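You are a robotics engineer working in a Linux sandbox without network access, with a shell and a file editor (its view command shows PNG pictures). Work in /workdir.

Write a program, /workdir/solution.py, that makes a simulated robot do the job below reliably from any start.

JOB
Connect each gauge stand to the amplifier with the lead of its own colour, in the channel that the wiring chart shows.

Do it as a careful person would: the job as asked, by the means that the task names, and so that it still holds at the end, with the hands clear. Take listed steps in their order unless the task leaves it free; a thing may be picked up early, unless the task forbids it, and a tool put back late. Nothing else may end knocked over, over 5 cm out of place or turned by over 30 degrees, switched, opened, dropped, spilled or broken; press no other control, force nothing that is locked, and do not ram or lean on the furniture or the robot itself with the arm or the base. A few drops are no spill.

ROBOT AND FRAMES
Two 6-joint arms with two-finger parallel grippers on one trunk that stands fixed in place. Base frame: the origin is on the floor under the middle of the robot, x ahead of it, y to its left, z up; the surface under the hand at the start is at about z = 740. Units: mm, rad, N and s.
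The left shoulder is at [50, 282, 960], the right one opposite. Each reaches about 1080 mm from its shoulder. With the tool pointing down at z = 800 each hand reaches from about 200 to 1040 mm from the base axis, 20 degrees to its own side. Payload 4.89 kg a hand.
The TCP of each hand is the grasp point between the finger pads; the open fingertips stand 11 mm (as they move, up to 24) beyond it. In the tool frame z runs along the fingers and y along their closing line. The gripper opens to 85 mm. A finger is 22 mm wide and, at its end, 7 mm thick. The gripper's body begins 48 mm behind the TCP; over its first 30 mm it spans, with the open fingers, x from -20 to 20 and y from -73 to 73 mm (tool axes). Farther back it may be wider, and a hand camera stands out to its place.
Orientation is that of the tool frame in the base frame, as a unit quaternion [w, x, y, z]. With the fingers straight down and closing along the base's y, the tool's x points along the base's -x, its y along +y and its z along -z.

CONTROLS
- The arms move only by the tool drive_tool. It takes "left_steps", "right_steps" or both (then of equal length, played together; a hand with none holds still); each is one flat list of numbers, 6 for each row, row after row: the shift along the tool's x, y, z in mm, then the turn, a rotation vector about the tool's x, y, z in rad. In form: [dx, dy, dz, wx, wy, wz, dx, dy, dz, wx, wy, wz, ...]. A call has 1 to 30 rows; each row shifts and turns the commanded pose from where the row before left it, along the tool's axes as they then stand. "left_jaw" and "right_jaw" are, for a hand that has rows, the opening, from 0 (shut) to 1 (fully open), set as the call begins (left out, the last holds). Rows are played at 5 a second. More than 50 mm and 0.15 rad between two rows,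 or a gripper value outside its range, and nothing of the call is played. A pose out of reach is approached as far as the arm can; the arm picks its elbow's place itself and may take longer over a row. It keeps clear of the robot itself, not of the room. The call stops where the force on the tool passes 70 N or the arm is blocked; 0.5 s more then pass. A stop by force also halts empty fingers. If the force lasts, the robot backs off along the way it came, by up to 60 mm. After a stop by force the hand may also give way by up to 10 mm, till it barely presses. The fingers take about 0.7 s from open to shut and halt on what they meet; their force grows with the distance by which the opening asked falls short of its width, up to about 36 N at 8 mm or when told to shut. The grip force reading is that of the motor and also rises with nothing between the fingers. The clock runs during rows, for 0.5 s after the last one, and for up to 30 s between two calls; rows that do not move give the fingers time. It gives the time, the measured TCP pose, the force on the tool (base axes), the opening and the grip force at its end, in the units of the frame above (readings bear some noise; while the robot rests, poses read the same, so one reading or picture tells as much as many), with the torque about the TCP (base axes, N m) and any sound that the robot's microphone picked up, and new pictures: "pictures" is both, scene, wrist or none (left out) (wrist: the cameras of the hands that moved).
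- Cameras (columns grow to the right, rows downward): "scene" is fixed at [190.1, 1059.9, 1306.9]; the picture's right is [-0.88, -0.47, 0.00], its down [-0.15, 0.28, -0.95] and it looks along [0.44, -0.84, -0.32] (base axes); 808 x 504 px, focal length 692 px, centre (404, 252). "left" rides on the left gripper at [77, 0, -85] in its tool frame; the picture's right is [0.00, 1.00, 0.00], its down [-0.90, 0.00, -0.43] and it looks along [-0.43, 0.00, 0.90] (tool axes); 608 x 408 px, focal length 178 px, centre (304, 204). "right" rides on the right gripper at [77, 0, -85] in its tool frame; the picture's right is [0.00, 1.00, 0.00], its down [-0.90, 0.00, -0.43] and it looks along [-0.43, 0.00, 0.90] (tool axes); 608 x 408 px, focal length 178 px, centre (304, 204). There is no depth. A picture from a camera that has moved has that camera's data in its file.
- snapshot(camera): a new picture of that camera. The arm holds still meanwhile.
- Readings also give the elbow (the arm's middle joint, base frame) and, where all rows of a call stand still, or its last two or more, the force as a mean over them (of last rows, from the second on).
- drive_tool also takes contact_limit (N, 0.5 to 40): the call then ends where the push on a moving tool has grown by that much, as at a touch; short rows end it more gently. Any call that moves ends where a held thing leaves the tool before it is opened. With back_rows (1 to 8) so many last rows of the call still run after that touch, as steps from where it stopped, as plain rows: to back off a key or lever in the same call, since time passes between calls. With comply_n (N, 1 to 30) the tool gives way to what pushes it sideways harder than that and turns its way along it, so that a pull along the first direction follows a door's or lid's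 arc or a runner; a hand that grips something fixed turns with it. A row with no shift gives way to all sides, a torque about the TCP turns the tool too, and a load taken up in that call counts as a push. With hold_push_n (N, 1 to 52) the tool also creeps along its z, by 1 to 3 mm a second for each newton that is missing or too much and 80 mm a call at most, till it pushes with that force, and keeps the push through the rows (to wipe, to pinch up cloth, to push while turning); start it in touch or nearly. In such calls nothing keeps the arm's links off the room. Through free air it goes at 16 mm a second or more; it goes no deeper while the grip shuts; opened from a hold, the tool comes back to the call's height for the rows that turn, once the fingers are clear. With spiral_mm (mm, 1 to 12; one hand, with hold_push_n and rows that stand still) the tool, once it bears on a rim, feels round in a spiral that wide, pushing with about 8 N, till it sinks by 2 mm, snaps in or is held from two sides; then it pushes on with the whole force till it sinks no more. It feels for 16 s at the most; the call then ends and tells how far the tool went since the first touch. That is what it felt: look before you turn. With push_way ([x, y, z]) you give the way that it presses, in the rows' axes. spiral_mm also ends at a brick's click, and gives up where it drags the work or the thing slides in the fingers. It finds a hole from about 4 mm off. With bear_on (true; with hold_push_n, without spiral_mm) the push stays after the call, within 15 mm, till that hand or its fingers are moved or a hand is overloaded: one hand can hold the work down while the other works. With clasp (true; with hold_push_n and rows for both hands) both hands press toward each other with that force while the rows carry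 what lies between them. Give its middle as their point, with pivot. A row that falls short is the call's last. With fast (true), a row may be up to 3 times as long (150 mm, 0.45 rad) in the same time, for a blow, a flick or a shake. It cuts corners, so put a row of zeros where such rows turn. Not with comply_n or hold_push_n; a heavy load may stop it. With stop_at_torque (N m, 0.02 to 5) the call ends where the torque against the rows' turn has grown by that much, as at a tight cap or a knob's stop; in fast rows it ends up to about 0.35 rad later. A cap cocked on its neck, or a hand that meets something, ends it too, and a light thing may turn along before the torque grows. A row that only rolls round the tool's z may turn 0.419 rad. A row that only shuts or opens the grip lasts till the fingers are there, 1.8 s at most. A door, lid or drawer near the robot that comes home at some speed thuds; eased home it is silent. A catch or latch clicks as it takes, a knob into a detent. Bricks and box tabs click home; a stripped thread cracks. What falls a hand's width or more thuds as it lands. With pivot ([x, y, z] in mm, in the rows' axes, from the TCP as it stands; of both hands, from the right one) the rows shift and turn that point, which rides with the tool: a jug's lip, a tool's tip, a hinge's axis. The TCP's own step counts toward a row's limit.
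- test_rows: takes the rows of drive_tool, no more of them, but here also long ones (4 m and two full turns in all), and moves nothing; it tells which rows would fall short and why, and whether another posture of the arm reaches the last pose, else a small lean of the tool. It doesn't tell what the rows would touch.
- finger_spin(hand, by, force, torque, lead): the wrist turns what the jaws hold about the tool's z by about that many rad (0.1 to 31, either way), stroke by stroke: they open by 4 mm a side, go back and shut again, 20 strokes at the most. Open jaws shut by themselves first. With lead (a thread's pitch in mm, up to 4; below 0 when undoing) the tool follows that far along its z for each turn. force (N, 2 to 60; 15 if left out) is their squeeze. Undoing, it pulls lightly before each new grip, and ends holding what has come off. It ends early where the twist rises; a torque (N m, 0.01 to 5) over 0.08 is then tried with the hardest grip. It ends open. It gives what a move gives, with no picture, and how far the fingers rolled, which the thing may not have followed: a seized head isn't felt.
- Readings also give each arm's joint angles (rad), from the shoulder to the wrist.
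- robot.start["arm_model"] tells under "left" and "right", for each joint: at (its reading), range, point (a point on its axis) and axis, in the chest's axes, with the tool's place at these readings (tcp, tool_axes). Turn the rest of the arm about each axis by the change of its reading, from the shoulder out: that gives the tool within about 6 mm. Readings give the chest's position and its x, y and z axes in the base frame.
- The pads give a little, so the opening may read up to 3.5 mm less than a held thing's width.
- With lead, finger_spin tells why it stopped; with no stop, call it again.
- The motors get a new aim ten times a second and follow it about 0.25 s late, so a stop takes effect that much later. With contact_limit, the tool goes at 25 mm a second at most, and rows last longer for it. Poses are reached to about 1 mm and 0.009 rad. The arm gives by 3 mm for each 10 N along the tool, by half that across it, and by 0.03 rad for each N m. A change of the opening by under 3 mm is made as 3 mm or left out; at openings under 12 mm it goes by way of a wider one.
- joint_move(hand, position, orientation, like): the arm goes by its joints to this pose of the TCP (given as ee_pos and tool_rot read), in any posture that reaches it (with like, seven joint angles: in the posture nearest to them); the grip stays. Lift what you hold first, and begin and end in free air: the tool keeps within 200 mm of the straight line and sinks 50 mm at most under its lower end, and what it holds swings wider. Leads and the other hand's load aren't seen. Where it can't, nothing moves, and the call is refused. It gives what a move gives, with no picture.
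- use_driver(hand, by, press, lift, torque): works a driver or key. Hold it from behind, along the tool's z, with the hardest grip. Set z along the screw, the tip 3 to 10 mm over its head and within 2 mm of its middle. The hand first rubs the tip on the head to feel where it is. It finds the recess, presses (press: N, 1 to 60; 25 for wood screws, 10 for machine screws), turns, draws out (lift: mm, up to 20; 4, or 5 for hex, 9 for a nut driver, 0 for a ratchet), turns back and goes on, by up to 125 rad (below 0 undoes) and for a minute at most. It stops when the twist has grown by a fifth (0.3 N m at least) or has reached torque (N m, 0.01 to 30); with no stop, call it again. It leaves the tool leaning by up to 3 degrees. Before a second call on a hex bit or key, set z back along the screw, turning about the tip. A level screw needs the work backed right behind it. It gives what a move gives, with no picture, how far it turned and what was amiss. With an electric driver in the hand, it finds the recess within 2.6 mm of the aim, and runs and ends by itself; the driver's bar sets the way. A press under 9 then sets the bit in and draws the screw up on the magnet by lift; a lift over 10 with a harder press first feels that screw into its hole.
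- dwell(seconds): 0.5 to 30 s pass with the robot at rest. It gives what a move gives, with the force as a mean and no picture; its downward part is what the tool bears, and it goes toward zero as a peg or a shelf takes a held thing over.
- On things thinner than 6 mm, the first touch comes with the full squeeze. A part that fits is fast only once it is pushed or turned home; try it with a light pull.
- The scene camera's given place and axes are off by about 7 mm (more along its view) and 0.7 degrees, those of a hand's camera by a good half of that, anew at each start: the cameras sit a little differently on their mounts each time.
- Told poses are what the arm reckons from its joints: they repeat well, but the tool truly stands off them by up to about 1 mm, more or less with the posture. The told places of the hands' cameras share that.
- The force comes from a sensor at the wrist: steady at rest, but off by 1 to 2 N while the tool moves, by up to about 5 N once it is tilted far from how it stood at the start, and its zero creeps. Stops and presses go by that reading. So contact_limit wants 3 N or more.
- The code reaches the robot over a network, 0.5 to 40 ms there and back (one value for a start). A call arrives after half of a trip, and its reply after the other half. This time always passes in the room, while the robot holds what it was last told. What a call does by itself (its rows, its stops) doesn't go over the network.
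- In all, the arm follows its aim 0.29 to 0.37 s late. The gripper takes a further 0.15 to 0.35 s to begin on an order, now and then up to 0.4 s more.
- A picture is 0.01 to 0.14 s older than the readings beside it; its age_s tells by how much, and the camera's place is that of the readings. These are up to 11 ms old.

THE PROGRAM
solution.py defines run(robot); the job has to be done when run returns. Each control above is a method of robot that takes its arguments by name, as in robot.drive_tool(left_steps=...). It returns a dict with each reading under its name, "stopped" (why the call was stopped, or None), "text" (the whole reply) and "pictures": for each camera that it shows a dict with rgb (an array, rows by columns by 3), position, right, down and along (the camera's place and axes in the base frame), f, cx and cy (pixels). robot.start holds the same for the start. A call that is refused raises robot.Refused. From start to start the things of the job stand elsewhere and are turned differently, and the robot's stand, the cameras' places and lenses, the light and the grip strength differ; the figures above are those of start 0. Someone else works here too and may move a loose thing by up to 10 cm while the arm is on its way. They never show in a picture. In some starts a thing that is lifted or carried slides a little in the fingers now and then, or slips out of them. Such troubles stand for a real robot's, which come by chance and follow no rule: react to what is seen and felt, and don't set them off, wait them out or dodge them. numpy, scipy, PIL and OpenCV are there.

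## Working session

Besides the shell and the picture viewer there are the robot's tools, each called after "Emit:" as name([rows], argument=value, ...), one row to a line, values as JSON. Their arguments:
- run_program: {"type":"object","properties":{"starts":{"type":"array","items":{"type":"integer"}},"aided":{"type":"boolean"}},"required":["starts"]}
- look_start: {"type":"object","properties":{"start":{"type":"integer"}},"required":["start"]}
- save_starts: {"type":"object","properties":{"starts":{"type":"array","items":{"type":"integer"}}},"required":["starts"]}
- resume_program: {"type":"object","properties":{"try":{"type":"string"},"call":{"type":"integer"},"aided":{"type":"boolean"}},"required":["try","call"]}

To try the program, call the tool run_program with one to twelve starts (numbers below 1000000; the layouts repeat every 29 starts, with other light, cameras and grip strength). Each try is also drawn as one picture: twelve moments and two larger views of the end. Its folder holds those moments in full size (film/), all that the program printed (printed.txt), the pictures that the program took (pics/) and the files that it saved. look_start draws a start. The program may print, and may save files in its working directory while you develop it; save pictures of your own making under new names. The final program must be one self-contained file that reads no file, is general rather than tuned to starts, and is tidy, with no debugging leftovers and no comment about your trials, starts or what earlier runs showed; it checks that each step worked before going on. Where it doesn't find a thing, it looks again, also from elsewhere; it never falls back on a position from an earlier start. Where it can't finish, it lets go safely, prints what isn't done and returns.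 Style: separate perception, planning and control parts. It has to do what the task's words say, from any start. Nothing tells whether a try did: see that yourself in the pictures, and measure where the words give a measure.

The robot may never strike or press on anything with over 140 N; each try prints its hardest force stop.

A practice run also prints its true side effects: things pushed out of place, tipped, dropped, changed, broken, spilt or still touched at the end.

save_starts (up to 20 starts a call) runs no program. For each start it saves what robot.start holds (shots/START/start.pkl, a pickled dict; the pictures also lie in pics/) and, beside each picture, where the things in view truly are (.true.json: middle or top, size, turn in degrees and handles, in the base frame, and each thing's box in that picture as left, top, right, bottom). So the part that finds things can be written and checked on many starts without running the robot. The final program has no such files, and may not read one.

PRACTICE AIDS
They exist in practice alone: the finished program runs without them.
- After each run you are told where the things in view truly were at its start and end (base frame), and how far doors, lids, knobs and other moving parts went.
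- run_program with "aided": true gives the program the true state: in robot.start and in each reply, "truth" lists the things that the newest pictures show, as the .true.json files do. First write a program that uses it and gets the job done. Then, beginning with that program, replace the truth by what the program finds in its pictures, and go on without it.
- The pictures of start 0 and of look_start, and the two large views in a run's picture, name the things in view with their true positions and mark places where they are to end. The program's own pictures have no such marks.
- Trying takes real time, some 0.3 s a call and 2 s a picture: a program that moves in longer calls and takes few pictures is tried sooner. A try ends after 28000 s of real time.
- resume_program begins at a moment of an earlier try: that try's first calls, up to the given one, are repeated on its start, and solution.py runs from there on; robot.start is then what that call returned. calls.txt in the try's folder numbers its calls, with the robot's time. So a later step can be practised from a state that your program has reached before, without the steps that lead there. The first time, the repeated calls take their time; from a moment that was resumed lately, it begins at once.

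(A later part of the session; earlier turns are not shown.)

View /workdir/dev/m0.png

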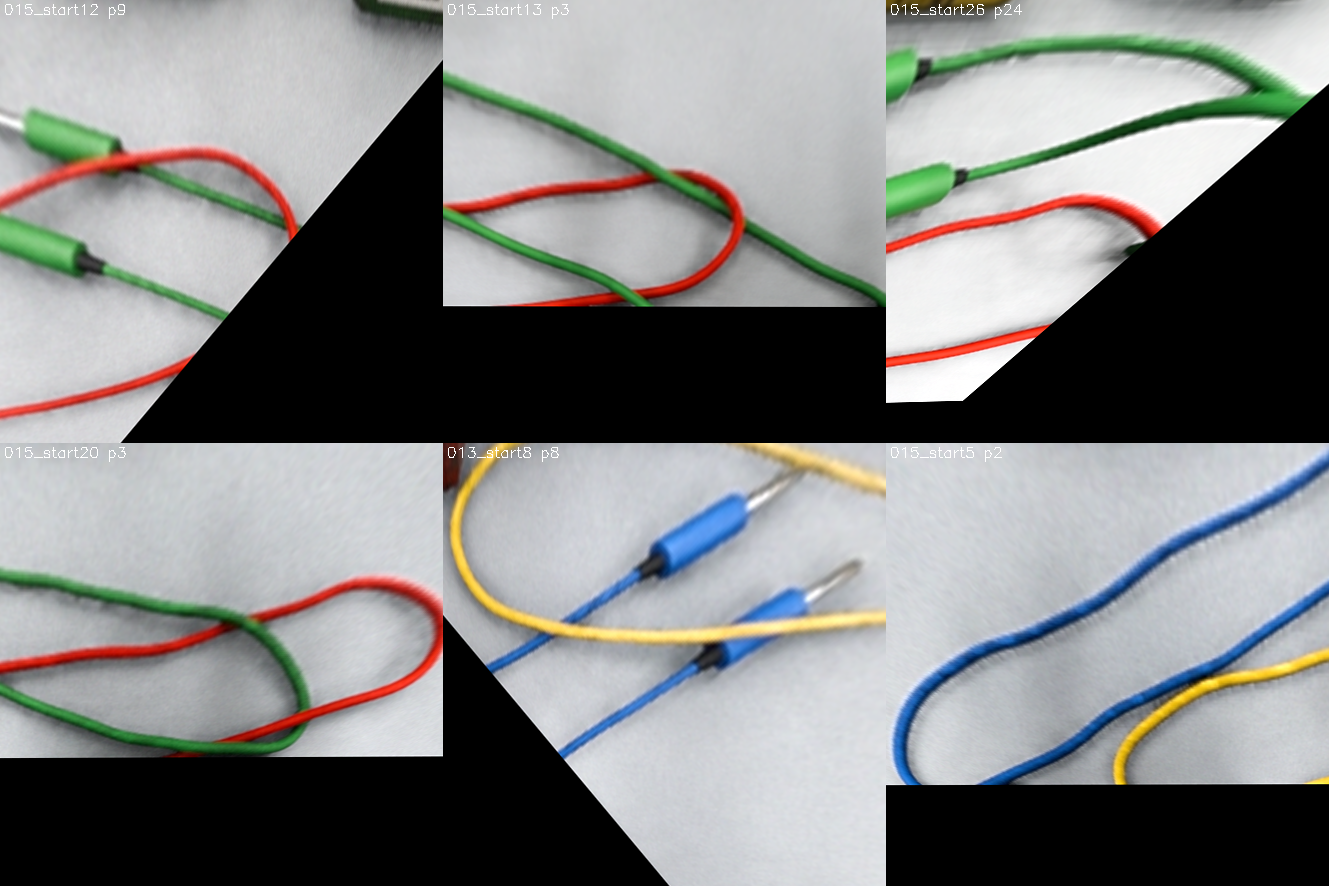

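```bash
cd /workdir/dev; wc -l parts/*; cat parts/p0*; cat parts/p5*
```

```text
  224 parts/p0_head.py
  111 parts/p1_picture.py
  217 parts/p2_boxes.py
  102 parts/p3_chart.py
  247 parts/p4_plugs.py
  498 parts/p5_plan.py
  118 parts/p6_control.py
  433 parts/p7_job.py
 1950 total
"""Wire four gauge stands to the amplifier as the wiring chart shows.

The file has four parts: perception (pictures to places), planning (places to
grips and routes), control (guarded arm moves) and the job that joins them.
Lengths are in mm, angles in rad and forces in N, all in the base frame.
"""
import functools
import itertools
import math
from dataclasses import dataclass, field, replace

import cv2
import numpy as np
from scipy import ndimage, optimize, spatial
from scipy.spatial.transform import Rotation

# ----------------------------------------------------------------------------
# Dimensions and geometry
# ----------------------------------------------------------------------------

rad = math.radians
UP = np.array([0.0, 0.0, 1.0])
SIDES = {"left": 1, "right": -1}
HUES = {"red": 2, "yellow": 48, "green": 122, "blue": 213}
AMPLIFIER = "amplifier"

BENCH = 740.0
SOCKET_HEIGHT = 45.0
CHANNEL_OFFSETS = (75.0, 25.0, -25.0, -75.0)    # channels 1 to 4, to the left
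BOX_DEPTH = 110.0
BARREL_RADIUS, BARREL_HALF = 7.0, 17.5
PIN_RADIUS, PIN_TIP = 3.0, 45.5                 # along a plug, from its barrel's middle
BOOT_RADIUS, BOOT_END = 4.0, -27.5
HOME_DEPTH = PIN_TIP - BARREL_HALF
CORD_RADIUS = 2.3
CAMERA_PLACE = np.array([77.0, 0.0, -85.0])     # tool frame
ACROSS = np.array([0.0, 1.0, 0.0])              # tool frame: the fingers' closing line


def other_hand(hand):
    return "left" if hand == "right" else "right"


def heading(yaw):
    return np.array([math.cos(yaw), math.sin(yaw), 0.0])


def level_axes(yaw):
    """Columns: ahead, left and up for something that is turned by yaw."""
    return np.column_stack([heading(yaw), heading(yaw + math.pi / 2), UP])


def wrap(angle):
    return (angle + math.pi) % (2 * math.pi) - math.pi


def turn_matrix(vector):
    return Rotation.from_rotvec(vector).as_matrix()


def turn_vector(matrix):
    return Rotation.from_matrix(matrix).as_rotvec()


def tool_axes(yaw, tilt):
    """Fingers point down, swung forward by tilt toward yaw; the camera trails."""
    z = math.sin(tilt) * heading(yaw) - math.cos(tilt) * UP
    x = -math.cos(tilt) * heading(yaw) - math.sin(tilt) * UP
    return np.column_stack([x, heading(yaw + math.pi / 2), z])


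def lattice(*axes):
    return np.array(list(itertools.product(*axes)), float)


def fingertip(opening):
    """How far the fingertips stand beyond the TCP."""
    return 24.0 - 0.92 * (57.15 - math.sqrt(57.15 ** 2 - (opening / 2 - 4.9) ** 2))


@functools.lru_cache(maxsize=None)
def gripper_balls(opening):
    """The hand with its camera as balls: rows of x, y, z, radius (tool frame)."""
    tip, inner = fingertip(opening), opening / 2
    joint = np.array([inner + 25.0, tip - 49.0])
    knuckle = np.array([56.0 + 0.08 * opening, -64.0 - 0.27 * opening])
    half = [(x, inner + 3.5, tip - back, 3.5) for x in (-7.5, 0, 7.5) for back in (3.5, 10)]
    half += [(x, inner + 7.0, tip - back, 7.0) for x in (-5, 5) for back in (18, 27, 36)]
    half += [(x, inner + 15.0, tip - 42.0, 7.0) for x in (-6, 6)]
    for share in np.linspace(0, 1, 5):
        half += [(x, *(joint + share * (knuckle - joint)), 8.0) for x in (-6, 6)]
        half += [(x, inner + 8.0 + share * (5.0 - inner), tip - 46.0 - 50.0 * share, 8.0)
                 for x in (-12, 12)]
    half += [(0, 22.0, -72.0, 23.0), (0, 42.0, -84.0, 14.0)]
    balls = half + [(x, -y, z, r) for x, y, z, r in half]
    balls += [(0, 0, z, 42.0) for z in range(-110, -280, -28)]
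    balls += [(88.0, 0, -100.0, 32.0), (55.0, 0, -115.0, 20.0)]
    return np.array(balls, float)


@dataclass
class Pose:
    position: np.ndarray
    axes: np.ndarray

    def moved(self, shift):
        return Pose(self.position + shift, self.axes)

    def raised(self, distance):
        """Moved upward between the fingers: straight up unless the hand leans sideways."""
        way = UP - self.axes[2, 1] * self.axes[:, 1]
        return self.moved(distance * way / np.linalg.norm(way))

    def rolled(self, plug, lean):
        """Leant sideways about a plug's axis."""
        turn = turn_matrix(lean * plug.axis)
        return Pose(plug.centre + turn @ (self.position - plug.centre), turn @ self.axes)

    def to_base(self, points):
        return self.position + np.asarray(points) @ self.axes.T

    def to_tool(self, points):
        return (np.asarray(points) - self.position) @ self.axes

    @property
    def angles(self):
        """Yaw, tilt and sideways lean."""
        return Rotation.from_matrix(self.axes @ tool_axes(0, 0)).as_euler("ZYX") * [1, -1, 1]

    def toward(self, other, share):
        """A pose in between; the wrist turns by way of straight ahead."""
        angles = self.angles + share * (other.angles - self.angles)
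        axes = Rotation.from_euler("ZYX", angles * [1, -1, 1]).as_matrix() @ tool_axes(0, 0)
        return Pose(self.position + share * (other.position - self.position), axes)

    def gap(self, other):
        """Distance and angle to another pose."""
        return (np.linalg.norm(other.position - self.position),
                np.linalg.norm(other.angles - self.angles))


def subdivide(poses, step, turn):
    """The poses after the first, with more between them: step mm and turn rad apart at most."""
    fine = []
    for start, end in zip(poses, poses[1:]):
        distance, angle = start.gap(end)
        count = max(1, math.ceil(distance / step), math.ceil(angle / turn))
        fine += [start.toward(end, (k + 1) / count) for k in range(count)]
    return fine


@dataclass
class Box:
    """A gauge stand (named by its colour) or the amplifier.

    x, y is the middle of its front face; yaw is the way that a plug goes in.
    """
    name: str
    x: float
    y: float
    yaw: float

    @property
    def half_width(self):
        return 105.0 if self.name == AMPLIFIER else 40.0

    @property
    def offsets(self):
        return CHANNEL_OFFSETS if self.name == AMPLIFIER else (0.0,)

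    def place(self, points):
        """From (into the box, to the left, above the bench) to the base frame."""
        return np.array([self.x, self.y, BENCH]) + np.asarray(points) @ level_axes(self.yaw).T

    def local(self, points):
        return (np.asarray(points) - [self.x, self.y, BENCH]) @ level_axes(self.yaw)

    def socket(self, index=0):
        return self.place([0.0, self.offsets[index], SOCKET_HEIGHT])

    def blocks(self):
        """Its solid parts, each as lowest and highest corner in its own frame."""
        body = ((0, -self.half_width, 0), (BOX_DEPTH, self.half_width, 72))
        return [body] if self.name == AMPLIFIER else [body, ((26, -38, 70), (BOX_DEPTH, 24, 192))]


@dataclass
class Plug:
    """A plug: the middle of its barrel and the way that its pin points."""
    colour: str
    centre: np.ndarray
    axis: np.ndarray
    score: float = 0.0

    @property
    def yaw(self):
        return math.atan2(self.axis[1], self.axis[0])

    def along(self, distance):
        return self.centre + np.multiply.outer(distance, self.axis)

    def balls(self):
        """The plug as balls: rows of x, y, z, radius."""
        places, radii = np.array([(-24, 4), (-12, 7), (-6, 7), (0, 7), (6, 7), (12, 7),
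                                  (24, 3), (33, 3), (42.5, 3)]).T
        return np.column_stack([self.along(places), radii])

    def in_tool(self, tool):
        return replace(self, centre=tool.to_tool(self.centre), axis=self.axis @ tool.axes)

    def in_base(self, tool):
        return replace(self, centre=tool.to_base(self.centre), axis=tool.axes @ self.axis)


def lying_plug(colour, x, y, yaw, score=0.0):
    return Plug(colour, np.array([x, y, BENCH + BARREL_RADIUS]), heading(yaw), score)


def entering_plug(colour, box, index, depth):
    """A plug in line with a socket, with its pin's tip depth mm inside."""
    axis = heading(box.yaw)
    return Plug(colour, box.socket(index) + (depth - PIN_TIP) * axis, axis)


# ----------------------------------------------------------------------------
# Planning: reach, room, grips and the next move
# ----------------------------------------------------------------------------

TILTS = (rad(20), rad(28), rad(13), rad(35))
LEANS = (0.0, rad(14), rad(-14), rad(27), rad(-27))
LONGEST_SPAN = 400.0        # between the two plugs of a lead, with the cord still slack
CARRY_HEIGHT = 90.0
LINE_UP_GAP = 25.0          # between a pin and its socket, where the hand takes its last look
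HOVER = 55.0                # above a grip, where the hand takes its close look
RELEASE_OPENING = 26.0
RELAY_COST = 120.0
ORDER_COST = 250.0
LEAD_LENGTH = 260.0         # of a folded lead, from its barrels to its bend
ASTRIDE_OPENING = 9.0       # wider than a boot, narrower than a barrel
BRACE_RISE = 60.0


class Reach:
    """What one arm reaches without stretching out straight or leaving its posture."""

    def __init__(self, model, chest, chest_axes):
        frame = Pose(np.array(chest, float), np.array(chest_axes, float).T)
        self.rest = np.array(model["at"])
        self.limits = np.array(model["range"], float)
        self.limits[3, 0] = 0.4
        self.limits[6] *= 0.96
        self.points = frame.to_base(model["point"])
        self.axes = np.array(model["axis"]) @ frame.axes.T
        self.tool = Pose(frame.to_base(model["tcp"]), frame.axes @ np.array(model["tool_axes"]).T)

    def _forward(self, joints):
        turn, shift, points, axes = np.eye(3), np.zeros(3), [], []
        steps = turn_matrix(self.axes * (joints - self.rest)[:, None])
        for point, axis, step in zip(self.points, self.axes, steps):
            points.append(turn @ point + shift)
            axes.append(turn @ axis)
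            shift, turn = turn @ (point - step @ point) + shift, turn @ step
        return Pose(turn @ self.tool.position + shift, turn @ self.tool.axes), np.array(points), np.array(axes)

    def links(self, pose):
        """The forearm and wrist as balls when the hand is at a pose; None if it is out of reach."""
        joints = self.rest.copy()
        joints[6] += (pose.angles[0] - self.tool.angles[0]) * (self.axes[6] @ UP)
        for _ in range(14):
            tool, points, axes = self._forward(joints)
            miss = np.r_[(pose.position - tool.position) / 300, turn_vector(pose.axes @ tool.axes.T)]
            if np.abs(miss).max() < 3e-3:
                chain = [*points[3:6], points[6] + 100 * axes[6]]
                centres = np.vstack([np.linspace(a, b, n) for a, b, n in zip(chain, chain[1:], (10, 4, 4))])
                return np.column_stack([centres, np.full(len(centres), 52.0)])
            slopes = np.vstack([np.cross(axes, tool.position - points).T / 300, axes.T])
            change = slopes.T @ np.linalg.solve(slopes @ slopes.T + 1e-3 * np.eye(6), miss)
            joints = np.clip(joints + change * min(1, 0.5 / np.abs(change).max()), *self.limits.T)
        return None

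    def covers(self, pose):
        return self.links(pose) is not None


@dataclass(frozen=True)
class Grip:
    """How the fingers take a lying plug.

    skew turns them against the plug, which falls in line as they shut; along is
    the place on the plug, from its barrel's middle toward the pin; slack is how
    much wider than needed they open.
    """
    tilt: float
    skew: float = 0.0
    along: float = 0.0
    slack: float = 15.0

    @property
    def turn(self):
        """How far the plug swings as the fingers shut."""
        return wrap(2 * self.skew) / 2

    @property
    def thickness(self):
        return 2 * (PIN_RADIUS if self.along > BARREL_HALF else
                    CORD_RADIUS if self.along < BOOT_END else BARREL_RADIUS)

    @property
    def can_insert(self):
        return abs(self.along) <= 8 and abs(self.skew) < rad(36)

    @property
    def opening(self):
        return round(self.thickness / math.cos(self.turn) + 21 * abs(math.tan(self.turn)) + self.slack)

    def pose(self, plug):
        """The fingertips end just above the bench and short of the barrel's front."""
        axes = tool_axes(plug.yaw + self.skew, self.tilt)
        ahead = heading(plug.yaw + self.skew)
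        front, rear = np.array([(-11, 0, 24), (11, 0, 24)]) @ axes.T
        return Pose(plug.along(self.along) + (11.5 - front @ ahead) * ahead
                    + (0.7 - BARREL_RADIUS - rear[2]) * UP, axes)

    def held(self, plug):
        """The plug as it lies once the fingers have shut."""
        axis = heading(plug.yaw + self.turn)
        return replace(plug, centre=plug.along(self.along) - self.along * axis, axis=axis)

    def shut(self):
        """The same grip once the plug has fallen in line."""
        return replace(self, skew=self.skew - self.turn, slack=Grip.slack)

    def footprint(self, plug):
        """Points of the bench that the fingertips sweep as they shut."""
        sideways = np.arange(5.0, self.opening / 2 + 9, 2)
        points = lattice(np.arange(-13, 11, 2), np.r_[sideways, -sideways], [0])
        points = plug.along(self.along) + points @ level_axes(plug.yaw + self.skew).T
        return points[np.abs((points - plug.centre) @ heading(plug.yaw + math.pi / 2)) > 8]


def grips_by_preference():
    """Every grip that is worth trying, each with its cost, the plainest first."""
    grips = []
    for (rank, tilt), back, turn, along, slack in itertools.product(
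            enumerate(TILTS), (0, math.pi), (0, 15, -15, 25, -25, 34, -34, 46, -46),
            (0, -6, 7, 33, 38, -42, -60), (15, 8)):
        cost = 6 * rank + 1.5 * abs(turn) + 1.1 * abs(along) + 4 * back + 2 * (15 - slack)
        grips.append((cost, Grip(tilt, wrap(back + rad(turn)), along, slack)))
    return sorted(grips, key=lambda entry: entry[0])


def astride(plug, tilt, lean):
    """The hand's pose with a finger on each side of a plug's boot, against the barrel's rear."""
    axes = tool_axes(plug.yaw, tilt)
    corner = plug.along(-BARREL_HALF) - 1.5 * UP
    return Pose(corner - axes @ [-11, 0, fingertip(ASTRIDE_OPENING)], axes).rolled(plug, lean)


def cord_side(plug):
    """1 if the cord runs off to the left, -1 if to the right."""
    return -1 if plug.axis[1] > 0 else 1


def hand_balls(pose, opening, held=None):
    """A hand at a pose as balls, with a held plug (given in the tool frame) if there is one."""
    balls = gripper_balls(opening)
    if held is not None:
        balls = np.vstack([balls, held.balls()])
    return np.column_stack([pose.to_base(balls[:, :3]), balls[:, 3]])


def ball_gap(some, others):
    return (spatial.distance.cdist(some[:, :3], others[:, :3]) - some[:, 3:] - others[:, 3]).min()


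@dataclass
class Move:
    """Take a plug, then either put it in its socket or lay it at a better spot."""
    plug: Plug
    hand: str
    grip: Grip
    socket: tuple
    cost: float
    lean: float = 0.0
    spot: Plug = None
< truncated lines 396-487 >
...sweeps = []        # the colours of the leads that were drawn aside, once for each time
        self.at_work = None     # the hand that is already over the plug
        self.cord_limit = 0     # how many points under the fingertips may have cord on them

    def picks(self, plug, obstacles, usable=lambda grip: True):
        """The grips that have room at a plug and trap no cord, with their costs, the plainest first."""
        failed = {replace(move.grip, slack=0) for move in self.failures if move.plug.colour == plug.colour
                  and np.linalg.norm(move.plug.centre - plug.centre) < 8}
        for cost, grip in self.grips:
            if not usable(grip) or replace(grip, slack=0) in failed or abs(wrap(plug.yaw + grip.skew)) > rad(150):
                continue
            balls = hand_balls(grip.pose(plug), grip.opening)
            if (all(obstacles.room(balls + [0, 0, lift, 0]) > 1.5 for lift in (0, HOVER / 2, HOVER))
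                    and ball_gap(balls, plug.balls()) > 2.5
                    and (not grip.turn or obstacles.room(grip.held(plug).balls()) > 0)
                    and self.scene.bench.cords_over(grip.footprint(plug)).sum() <= self.cord_limit):
                yield cost, grip

    def hands_for(self, *poses):
        """The hands that reach all these poses: first the one at work, else the nearer one."""
        side = sum(pose.position[1] - 300 * pose.axes[1, 2] for pose in poses)
        return (hand for hand in sorted(SIDES, key=lambda hand: (hand != self.at_work, -SIDES[hand] * side))
                if all(self.reach[hand].covers(pose) for pose in poses))

    def lean_at(self, socket, pose):
        """The least sideways lean with which a hand that is at a socket keeps clear of the boxes, or None."""
        home, fixed = self.scene.entering(socket, HOME_DEPTH), Obstacles(replace(self.scene, loose=[]))
        best = (-4.0, None)
        for lean in LEANS:
            leant = pose.rolled(home, lean)
            before = leant.moved(-(HOME_DEPTH + LINE_UP_GAP) * home.axis)
            poses = [leant, leant.raised(HOVER / 2), leant.raised(HOVER), leant.toward(before, 0.5),
                     *(before.moved(rise * UP) for rise in np.linspace(-12, CARRY_HEIGHT - 35, 4))]
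            room = min(fixed.room(hand_balls(pose, RELEASE_OPENING)) for pose in poses)
            if room > 1:
                return lean
            best = max(best, (room, lean), key=lambda entry: entry[0])
        return best[1]

    def inserters(self, socket):
        """The hands and tilts with which a socket can be reached, each with the lean that it takes."""
        home, ways = self.scene.entering(socket, HOME_DEPTH), {}
        for tilt in TILTS:
            pose = Grip(tilt).pose(home)
            lean = self.lean_at(socket, pose)
            if lean is not None:
                ways.update({(hand, tilt): lean for hand in self.hands_for(pose.rolled(home, lean))})
        return ways

    def direct(self, plug, socket, obstacles):
        """The best move that takes a plug straight to its socket, or None."""
        inserters, home = self.inserters(socket), self.scene.entering(socket, HOME_DEPTH)
        for cost, grip in itertools.islice(self.picks(plug, obstacles, lambda grip: grip.can_insert), 30):
            pick = grip.pose(plug)
            for hand in self.hands_for(pick, pick.moved(HOVER * UP), grip.shut().pose(home)):
                if (hand, grip.tilt) in inserters:
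                    return Move(plug, hand, grip, socket, cost, inserters[hand, grip.tilt])
        return None

    def spot_for(self, move, obstacles):
        """A bare place that the move's hand reaches and from which the plug can go to its socket."""
        plug, bench, grip = move.plug, self.scene.bench, move.grip.shut()
        places = lattice(np.arange(520, 900, 12), np.arange(-480, 481, 20), plug.yaw + rad(30) * np.arange(-6, 6))
        places = places[(np.abs(wrap(places[:, 2])) < rad(115)) & (np.abs(wrap(places[:, 2] + grip.skew)) < rad(150))]
        costs = (np.linalg.norm(places[:, :2] - plug.centre[:2], axis=1)
                 + 0.4 * np.linalg.norm(places[:, :2] - self.scene.entering(move.socket, 0).centre[:2], axis=1)
                 + 80 * np.abs(wrap(places[:, 2] - plug.yaw)))
        for other in self.scene.seated():
            if other.colour == plug.colour:
                span = np.linalg.norm(places[:, :2] - other.centre[:2], axis=1)
                costs += 20 * np.clip(span - LONGEST_SPAN, 0, None)
        ahead, left, _ = np.vstack([lattice(range(-24, 25, 4), range(-28, 29, 4), [0]),
                                    lattice(range(-48, 53, 4), (-8, -4, 0, 4, 8), [0])]).T
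        cos, sin = np.cos(places[:, 2:]), np.sin(places[:, 2:])
        points = np.stack([places[:, :1] + cos * ahead - sin * left,
                           places[:, 1:2] + sin * ahead + cos * left], axis=-1)
        costs += 6 * (~bench.bare()[bench.cells(points)]).sum(axis=1)
        inserters = self.inserters(move.socket)
        for index in np.argsort(costs)[:1500]:
            spot = lying_plug(plug.colour, *places[index])
            # The cord may swing the plug part of the way back once it is let go.
            swung = lying_plug(plug.colour, *places[index, :2], spot.yaw + 0.6 * wrap(plug.yaw - spot.yaw))
            pose = grip.pose(spot)
            if (all(obstacles.room(hand_balls(Grip(TILTS[0]).pose(lying), 29)) > 10 for lying in (spot, swung))
                    and obstacles.room(np.vstack([hand_balls(pose, grip.opening), spot.balls()])) > 6
                    and self.reach[move.hand].covers(pose.moved(HOVER * UP))
                    and any(self.reach[hand].covers(Grip(tilt).pose(swung).moved([15, -20 * SIDES[hand], HOVER]))
                            for hand, tilt in inserters)):
                return spot
        return None

    def relay(self, plug, socket, obstacles):
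        """A move that only brings a plug to a better spot, or None."""
        tried = set()
        for cost, grip in itertools.islice(self.picks(plug, obstacles), 30):
            pick = grip.pose(plug)
            for hand in self.hands_for(pick, pick.moved(HOVER * UP)):
                kind = (hand, abs(grip.skew) > math.pi / 2)
                if kind not in tried:
                    tried.add(kind)
                    move = Move(plug, hand, grip, socket, cost + RELAY_COST)
                    move.spot = self.spot_for(move, obstacles)
                    if move.spot is not None:
                        return move
        return None

    def covering(self, colour, other):
        """The share of another loose lead that this one is drawn over as it is plugged in."""
        scene = self.scene
        ends = [plug.centre[1] for plug in scene.plugs(colour)
                + [scene.entering(socket, 0) for socket in scene.free_sockets(colour)]]
        ys = np.ravel([plug.along(np.linspace(-LEAD_LENGTH, PIN_TIP, 30))[:, 1] for plug in scene.plugs(other)])
        return np.exp(-np.abs(ys - np.clip(ys, min(ends), max(ends))) / 40).sum() / 60

    def lead_order(self, but=None):
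        """The order of the leads not yet begun in which they cover each other least, and how much that is."""
        waiting = [colour for colour in HUES if len(self.scene.free_sockets(colour)) == 2 and colour != but]
        cover = {pair: self.covering(*pair) for pair in itertools.permutations(waiting, 2)}
        return min((sum(cover[pair] for pair in itertools.combinations(order, 2)), order)
                   for order in itertools.permutations(waiting))[::-1]

    def misorder(self, plug, socket):
        """What it costs to begin a folded lead with this plug and socket.

        The socket on the lead's own side comes first. It takes the rear plug, so that the other
        stays clear of the boxes. A lead from far out gives its front plug: the rear one would
        shove the other into the cords that are already there.
        """
        pair = self.scene.pair(plug.colour)
        if pair is None:
            return 0.0
        side = cord_side(pair)
        ys = [side * self.scene.entering(free, 0).centre[1] for free in self.scene.free_sockets(plug.colour)]
        own_side = side * self.scene.entering(socket, 0).centre[1] == max(ys)
        rear = side * np.cross(pair.axis, plug.centre - pair.centre)[2] > 0
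        far_out = side * pair.centre[1] - max(ys) > 200
        return ORDER_COST * (2 * (not own_side) + (rear == far_out))

    def urgency(self, plug, socket):
        """Low for what should go first: what is begun, then the one that will cover least."""
        if len(self.scene.free_sockets(plug.colour)) == 1:
            return -4 * ORDER_COST
        if self.relayed is not None and (socket, plug.colour) == (self.relayed.socket, self.relayed.plug.colour):
            if plug is min(self.scene.plugs(plug.colour),
                           key=lambda own: np.linalg.norm(own.centre - self.relayed.spot.centre)):
                return -ORDER_COST
        return 3 * ORDER_COST * self.lead_order()[0].index(plug.colour) + self.misorder(plug, socket)

    def sweep(self, pair):
        """The safest way out to the bench's end for a folded lead, or None if no hand can go it.

        The fingers first run along the loop to its bend. A sharp turn before that would drag
        one strand only.
        """
        bench, side = self.scene.bench, cord_side(pair)
        front, ends = bench.edges()
        end = np.array([front + 150, ends[side] + 10 * side])
        inside = pair.along(-np.arange(50.0, LEAD_LENGTH - 9, 10))[:, :2]
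        overhang = max(0, front + 25 - inside[-1, 0])
        corner = inside[max(0, (inside[:, 0] > front + 18).sum() - 1)]
        bend = np.array([max(inside[-1, 0], front + 18), inside[-1, 1]])
        fixed, sweeps = Obstacles(replace(self.scene, loose=[])), []

        def crossing(pose, half_width):
            sole = lattice(range(-12, 13, 3), range(-half_width, half_width + 1, 2), [0])
            return bench.cords_over(pose.to_base(sole), but=pair.colour).any()

        for lane in front + np.arange(40, 131, 15):
            join, leave = bend[1] + side * (30 + 2.5 * abs(lane - bend[0])), end[1] - 220 * side
            points = [inside[0], corner, bend, *([(lane, join), (lane, leave)] if side * join < side * leave else []), end]
            poses = [Pose(np.r_[point, BENCH + fingertip(0) + 1.5], tool_axes(pair.yaw, 0)) for point in points]
            fine = [poses[0], *subdivide(poses, 20, 1)]
            if min(fixed.room(hand_balls(pose, 0)) for pose in fine) > 5:
                risk = (0.2 + overhang / 55 + abs(lane - front - 85) / 2000 + any(crossing(pose, 8) for pose in fine)
                        + 0.3 * np.mean([crossing(pose, 34) for pose in fine]))
                sweeps += [Sweep(pair, hand, poses, risk) for hand in itertools.islice(self.hands_for(*poses), 1)]
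        return min(sweeps, key=lambda sweep: sweep.risk, default=None)

    def next_sweep(self):
        """If the leads would bury each other in any order, the sweep that does most against that, or None.

        Only a lead that lies on the far side from its stand goes aside.
        """
        boxes = self.scene.boxes
        self.at_work, buried, best = None, self.lead_order()[1], (0.0, None)
        for pair in filter(None, map(self.scene.pair, HUES)):
            crosses = cord_side(pair) * (boxes[pair.colour].y - boxes[AMPLIFIER].y) < 0
            gain = buried - self.lead_order(but=pair.colour)[1]
            sweep = self.sweep(pair) if crosses and gain > 0.2 and self.sweeps.count(pair.colour) < 2 else None
            if sweep is not None and gain - sweep.risk > best[0]:
                best = (gain - sweep.risk, sweep)
        return best[1]

    def move_for(self, plug, socket, hand):
        """The best move for one plug, with this hand if it will do."""
        self.at_work = hand
        obstacles = Obstacles(self.scene, plug)
        return self.direct(plug, socket, obstacles) or self.relay(plug, socket, obstacles)

    def next_move(self, cord_limit):
        self.at_work, self.cord_limit = None, cord_limit
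        pairs = [(self.urgency(plug, socket), plug, socket)
                 for plug in self.scene.loose for socket in self.scene.free_sockets(plug.colour)]
        best = (np.inf, None)
        for urgency, plug, socket in sorted(pairs, key=lambda pair: pair[0]):
            if urgency >= best[0]:
                break
            obstacles = Obstacles(self.scene, plug)
            move = self.direct(plug, socket, obstacles)
            if move is None and urgency + RELAY_COST < best[0]:
                move = self.relay(plug, socket, obstacles)
            if move is not None and urgency + move.cost < best[0]:
                best = (urgency + move.cost, move)
        return best[1]

    def brace(self, socket, hand, other, pose):
        """Where a shut hand can press on the amplifier while the other, at a pose, pushes a plug in."""
        box, obstacles = self.scene.boxes[socket[0]], Obstacles(self.scene)
        arm = self.reach[other].links(pose)
        if arm is None:
            return None
        arm, best = np.vstack([arm, hand_balls(pose, 9)]), (12.0, None)
        for ahead, left, yaw, tilt in itertools.product((20, 45, 85), (-0.6, 0, 0.5), (15, 40, 65, 90), (5, 20, 35)):
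            axes = tool_axes(rad(-SIDES[hand] * yaw), rad(tilt))
            brace = Pose(box.place([ahead, left * box.offsets[socket[1]], 72]) - axes @ [11, 0, 24], axes)
            links = self.reach[hand].links(brace.moved(BRACE_RISE * UP))
            if links is not None and all(obstacles.room(np.vstack([links, hand_balls(brace, 0)]) + [0, 0, lift, 0]) > 8
                                         for lift in (12, 50)):
                gap = min(ball_gap(np.vstack([links - [0, 0, BRACE_RISE, 0], hand_balls(brace, 0)])
                                   + [0, 0, lift, 0], arm) for lift in (0, BRACE_RISE))
                best = max(best, (min(gap, 50 + 20 * left - abs(ahead - 45) / 10), brace), key=lambda entry: entry[0])
        return best[1]

    def press(self, socket, hand):
        """How to push a plug home: with this hand if it will do, and with the light amplifier held down."""
        self.at_work, home = hand, self.scene.entering(socket, HOME_DEPTH)
        leans = {tilt: self.lean_at(socket, astride(home, tilt, 0)) for tilt in TILTS[:2]}
        ways = [Press(hand, tilt, lean) for tilt, lean in leans.items() if lean is not None
                for hand in self.hands_for(astride(home, tilt, lean))]
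        if socket[0] == AMPLIFIER:
            offset = CHANNEL_OFFSETS[socket[1]]
            for way in sorted(ways, key=lambda way: SIDES[way.hand] * offset < 0):
                way.brace = self.brace(socket, other_hand(way.hand), way.hand, astride(home, way.tilt, way.lean))
                if way.brace is not None:
                    return way
        return ways[0] if ways else None
```

```bash
cd /workdir/dev; sed -n 165,270p parts/p5*; cat parts/p6*
```

```text
class Sweep:
    """Draw a folded lead aside, with shut fingers that are set down inside its loop."""
    pair: Plug
    hand: str
    poses: list
    risk: float


@dataclass
class Press:
    """Push a plug home from behind; the other hand holds the box down if it has a brace."""
    hand: str
    tilt: float
    lean: float
    brace: Pose = None


@dataclass
class Scene:
    """What is known of the bench. A socket is (box name, index)."""
    boxes: dict = field(default_factory=dict)
    wanted: dict = field(default_factory=dict)      # socket to lead colour
    filled: set = field(default_factory=set)
    home: set = field(default_factory=set)          # those of the filled whose plugs are fast
    loose: list = field(default_factory=list)
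    bench: BenchView = None

    def entering(self, socket, depth):
        return entering_plug(self.wanted[socket], self.boxes[socket[0]], socket[1], depth)

    def seated(self):
        return [self.entering(socket, HOME_DEPTH) for socket in self.filled]

    def free_sockets(self, colour):
        return [socket for socket, own in self.wanted.items() if own == colour and socket not in self.filled]

    def plugs(self, colour):
        return [plug for plug in self.loose if plug.colour == colour]

    def pair(self, colour):
        """For a lead that lies folded, a plug midway between its two; else None."""
        plugs = self.plugs(colour)
        if (len(plugs) < 2 or np.linalg.norm(plugs[0].centre - plugs[1].centre) > 100
                or plugs[0].axis @ plugs[1].axis < 0.6):
            return None
        axis = plugs[0].axis + plugs[1].axis
        return Plug(colour, (plugs[0].centre + plugs[1].centre) / 2, axis / np.linalg.norm(axis))


class Obstacles:
    """The boxes and plugs of a scene, but for the one plug that is being handled."""

    def __init__(self, scene, handled=None):
        blocks = [(box, block) for box in scene.boxes.values() for block in box.blocks()]
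        self.origins = np.array([box.place([0, 0, 0]) for box, _ in blocks])[:, None]
        self.axes = np.array([level_axes(box.yaw) for box, _ in blocks])
        self.low, self.high = np.array([block for _, block in blocks]).transpose(1, 0, 2)[:, :, None]
        self.plugs = [plug.balls() for plug in scene.seated() + scene.loose if plug is not handled]

    def room(self, balls):
        """The least gap between some balls and any obstacle."""
        local = (balls[:, :3] - self.origins) @ self.axes
        gap = (np.linalg.norm(local - np.clip(local, self.low, self.high), axis=2) - balls[:, 3]).min()
        return min(gap, ball_gap(balls, np.vstack(self.plugs))) if self.plugs else gap

    def route(self, start, goal, opening, held=None):
        """Poses from start to goal: straight if there is room, else higher or farther out."""
        ends = min(self.room(hand_balls(pose, opening, held)) for pose in (start, goal))
        best = (-np.inf, None)
        for lift, back in sorted(itertools.product((0, 30, 80, 160), (0, 30, 70)), key=sum):
            top = min(start.position[2], goal.position[2]) + lift
            vias = [pose.moved([-back, 0, max(0, top - pose.position[2])]) for pose in (start, goal)]
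            poses = [start, *vias, goal] if lift or back else [start, goal]
            room = min(self.room(hand_balls(pose, opening, held)) for pose in subdivide(poses, 15, 0.12))
            if room >= min(14, ends - 1):
                return poses[1:]
            best = max(best, (room, poses[1:]), key=lambda entry: entry[0])
        return best[1]


class Planner:
    """Chooses grips, spots and the order of the work."""

    def __init__(self, scene, reach):
        self.scene, self.reach = scene, reach
        self.grips = grips_by_preference()
        self.failures = []      # moves that came to nothing
        self.relayed = None     # the last move that only brought a plug to a better spot
        self.sweeps = []        # the colours of the leads that were drawn aside, once for each time
        self.at_work = None     # the hand that is already over the plug
        self.cord_limit = 0     # how many points under the fingertips may have cord on them

    def picks(self, plug, obstacles, usable=lambda grip: True):
        """The grips that have room at a plug and trap no cord, with their costs, the plainest first."""
        failed = {replace(move.grip, slack=0) for move in self.failures if move.plug.colour == plug.colour
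                  and np.linalg.norm(move.plug.centre - plug.centre) < 8}
        for cost, grip in self.grips:
            if not usable(grip) or replace(grip, slack=0) in failed or abs(wrap(plug.yaw + grip.skew)) > rad(150):
                continue
            balls = hand_balls(grip.pose(plug), grip.opening)
            if (all(obstacles.room(balls + [0, 0, lift, 0]) > 1.5 for lift in (0, HOVER / 2, HOVER))
                    and ball_gap(balls, plug.balls()) > 2.5
                    and (not grip.turn or obstacles.room(grip.held(plug).balls()) > 0)
                    and self.scene.bench.cords_over(grip.footprint(plug)).sum() <= self.cord_limit):
                yield cost, grip

# ----------------------------------------------------------------------------
# Control: the arms
# ----------------------------------------------------------------------------

FULL_OPENING = 85.0
ROWS_PER_CALL = 30
ARM_STIFFNESS = 3.0     # N for each mm


class Trouble(Exception):
    """A step did not work out."""


class Arms:
    """Drives the hands along poses and keeps track of where each is aimed."""

    def __init__(self, robot):
        self.robot = robot
        self.readings = dict(robot.start)
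        self.aims = {hand: self.pose(hand) for hand in SIDES}
        self.mounts = {hand: np.zeros(6) for hand in SIDES}
        self.snapped = False

    def pose(self, hand):
        w, x, y, z = self.readings[f"{hand}_tool_rot"]
        return Pose(np.array(self.readings[f"{hand}_ee_pos"], float), Rotation.from_quat([x, y, z, w]).as_matrix())

    def force(self, hand):
        return np.array(self.readings[f"{hand}_force"], float)

    def opening(self, hand):
        return self.readings[f"{hand}_grip_width"]

    def look(self, hand):
        data = self.robot.snapshot(camera=hand)["pictures"][hand]
        return Picture(data, hand, self.pose(hand), self.opening(hand), self.mounts[hand])

    def play(self, paths, opening=None, **options):
        """One call, with a row for each pose of each hand's path; gives why it stopped early."""
        for hand, path in paths.items():
            rows = [np.r_[before.to_tool(pose.position), turn_vector(before.axes.T @ pose.axes)]
                    for before, pose in zip([self.aims[hand], *path], path)]
            options[f"{hand}_steps"] = np.round(rows, 6).ravel().tolist()
            if opening is not None:
                options[f"{hand}_jaw"] = opening / FULL_OPENING
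        reply = self.robot.drive_tool(**options)
        self.readings.update(reply)
        self.snapped |= "snap" in str(reply.get("heard"))
        for hand, path in paths.items():
            self.aims[hand] = self._aim_after(hand, path, reply["stopped"])
        return reply["stopped"]

    def _aim_after(self, hand, path, stopped):
        if not stopped:
            return path[-1]
        pose = self.pose(hand)
        if "row's line" not in stopped:
            return pose
        return min(subdivide([self.aims[hand], *path], 0.4, 0.01),
                   key=lambda aim: np.dot(pose.gap(aim), (1, 100)))

    def follow(self, routes, step=40.0, opening=None, **options):
        """Drive hands together through their poses, pausing at each; gives why they stopped early."""
        paths = {}
        for hand, poses in routes.items():
            legs = zip([self.aims[hand], *poses], poses)
            paths[hand] = [pose for leg in legs for pose in subdivide(leg, step, 0.13) + [leg[1]]]
        count = max(map(len, paths.values()))
        for first in range(0, count, ROWS_PER_CALL):
            rows = range(first, min(first + ROWS_PER_CALL, count))
            part = {hand: [path[min(row, len(path) - 1)] for row in rows] for hand, path in paths.items()}
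            stopped = self.play(part, opening, **options)
            if stopped:
                return stopped
        return None

    def travel(self, routes, within=6.0, **options):
        """Follow routes through free air, and make sure that the hands end within so many mm of their goals."""
        for _ in range(3):
            stopped = self.follow(routes, **options)
            if stopped:
                raise Trouble(f"the way was blocked ({stopped})")
            gaps = {hand: self.pose(hand).gap(poses[-1]) for hand, poses in routes.items()}
            routes = {hand: routes[hand][-1:] for hand, (distance, angle) in gaps.items()
                      if distance > 1.6 or angle > 0.016}
            if not routes:
                return
            self.aims.update({hand: self.pose(hand) for hand in routes})
        if any(gaps[hand][0] > within for hand in routes):
            raise Trouble("a hand did not reach its place")

    def set_opening(self, hand, opening):
        self.play({hand: [self.aims[hand]]}, opening)

    def shift(self, hand, shift, step=40.0, **options):
        return self.follow({hand: [self.aims[hand].moved(shift)]}, step, **options)

    def centre(self, hand, point, goal):
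        """Bring a point of the tool frame onto a goal, as closely as the joints allow."""
        for _ in range(3):
            miss = goal - self.pose(hand).to_base(point)
            if np.linalg.norm(miss) < 0.7:
                return
            self.shift(hand, miss * (1 if np.linalg.norm(miss) > 2 else 0.7))

    def feel_round(self, hand, way):
        """Press lightly along a way, and search in a spiral for a hole."""
        aim = self.aims[hand]
        self.play({hand: [aim] * 5}, hold_push_n=9, spiral_mm=7, push_way=(way @ aim.axes).tolist())
        self.aims[hand] = self.pose(hand)

    def bear_down(self, hand, force):
        """Press straight down, and keep pressing till this hand is moved again."""
        aim = self.aims[hand]
        self.play({hand: [aim] * 8}, hold_push_n=force, bear_on=True, push_way=(-UP @ aim.axes).tolist())
        self.aims[hand] = self.pose(hand).moved(-force / ARM_STIFFNESS * UP)
```

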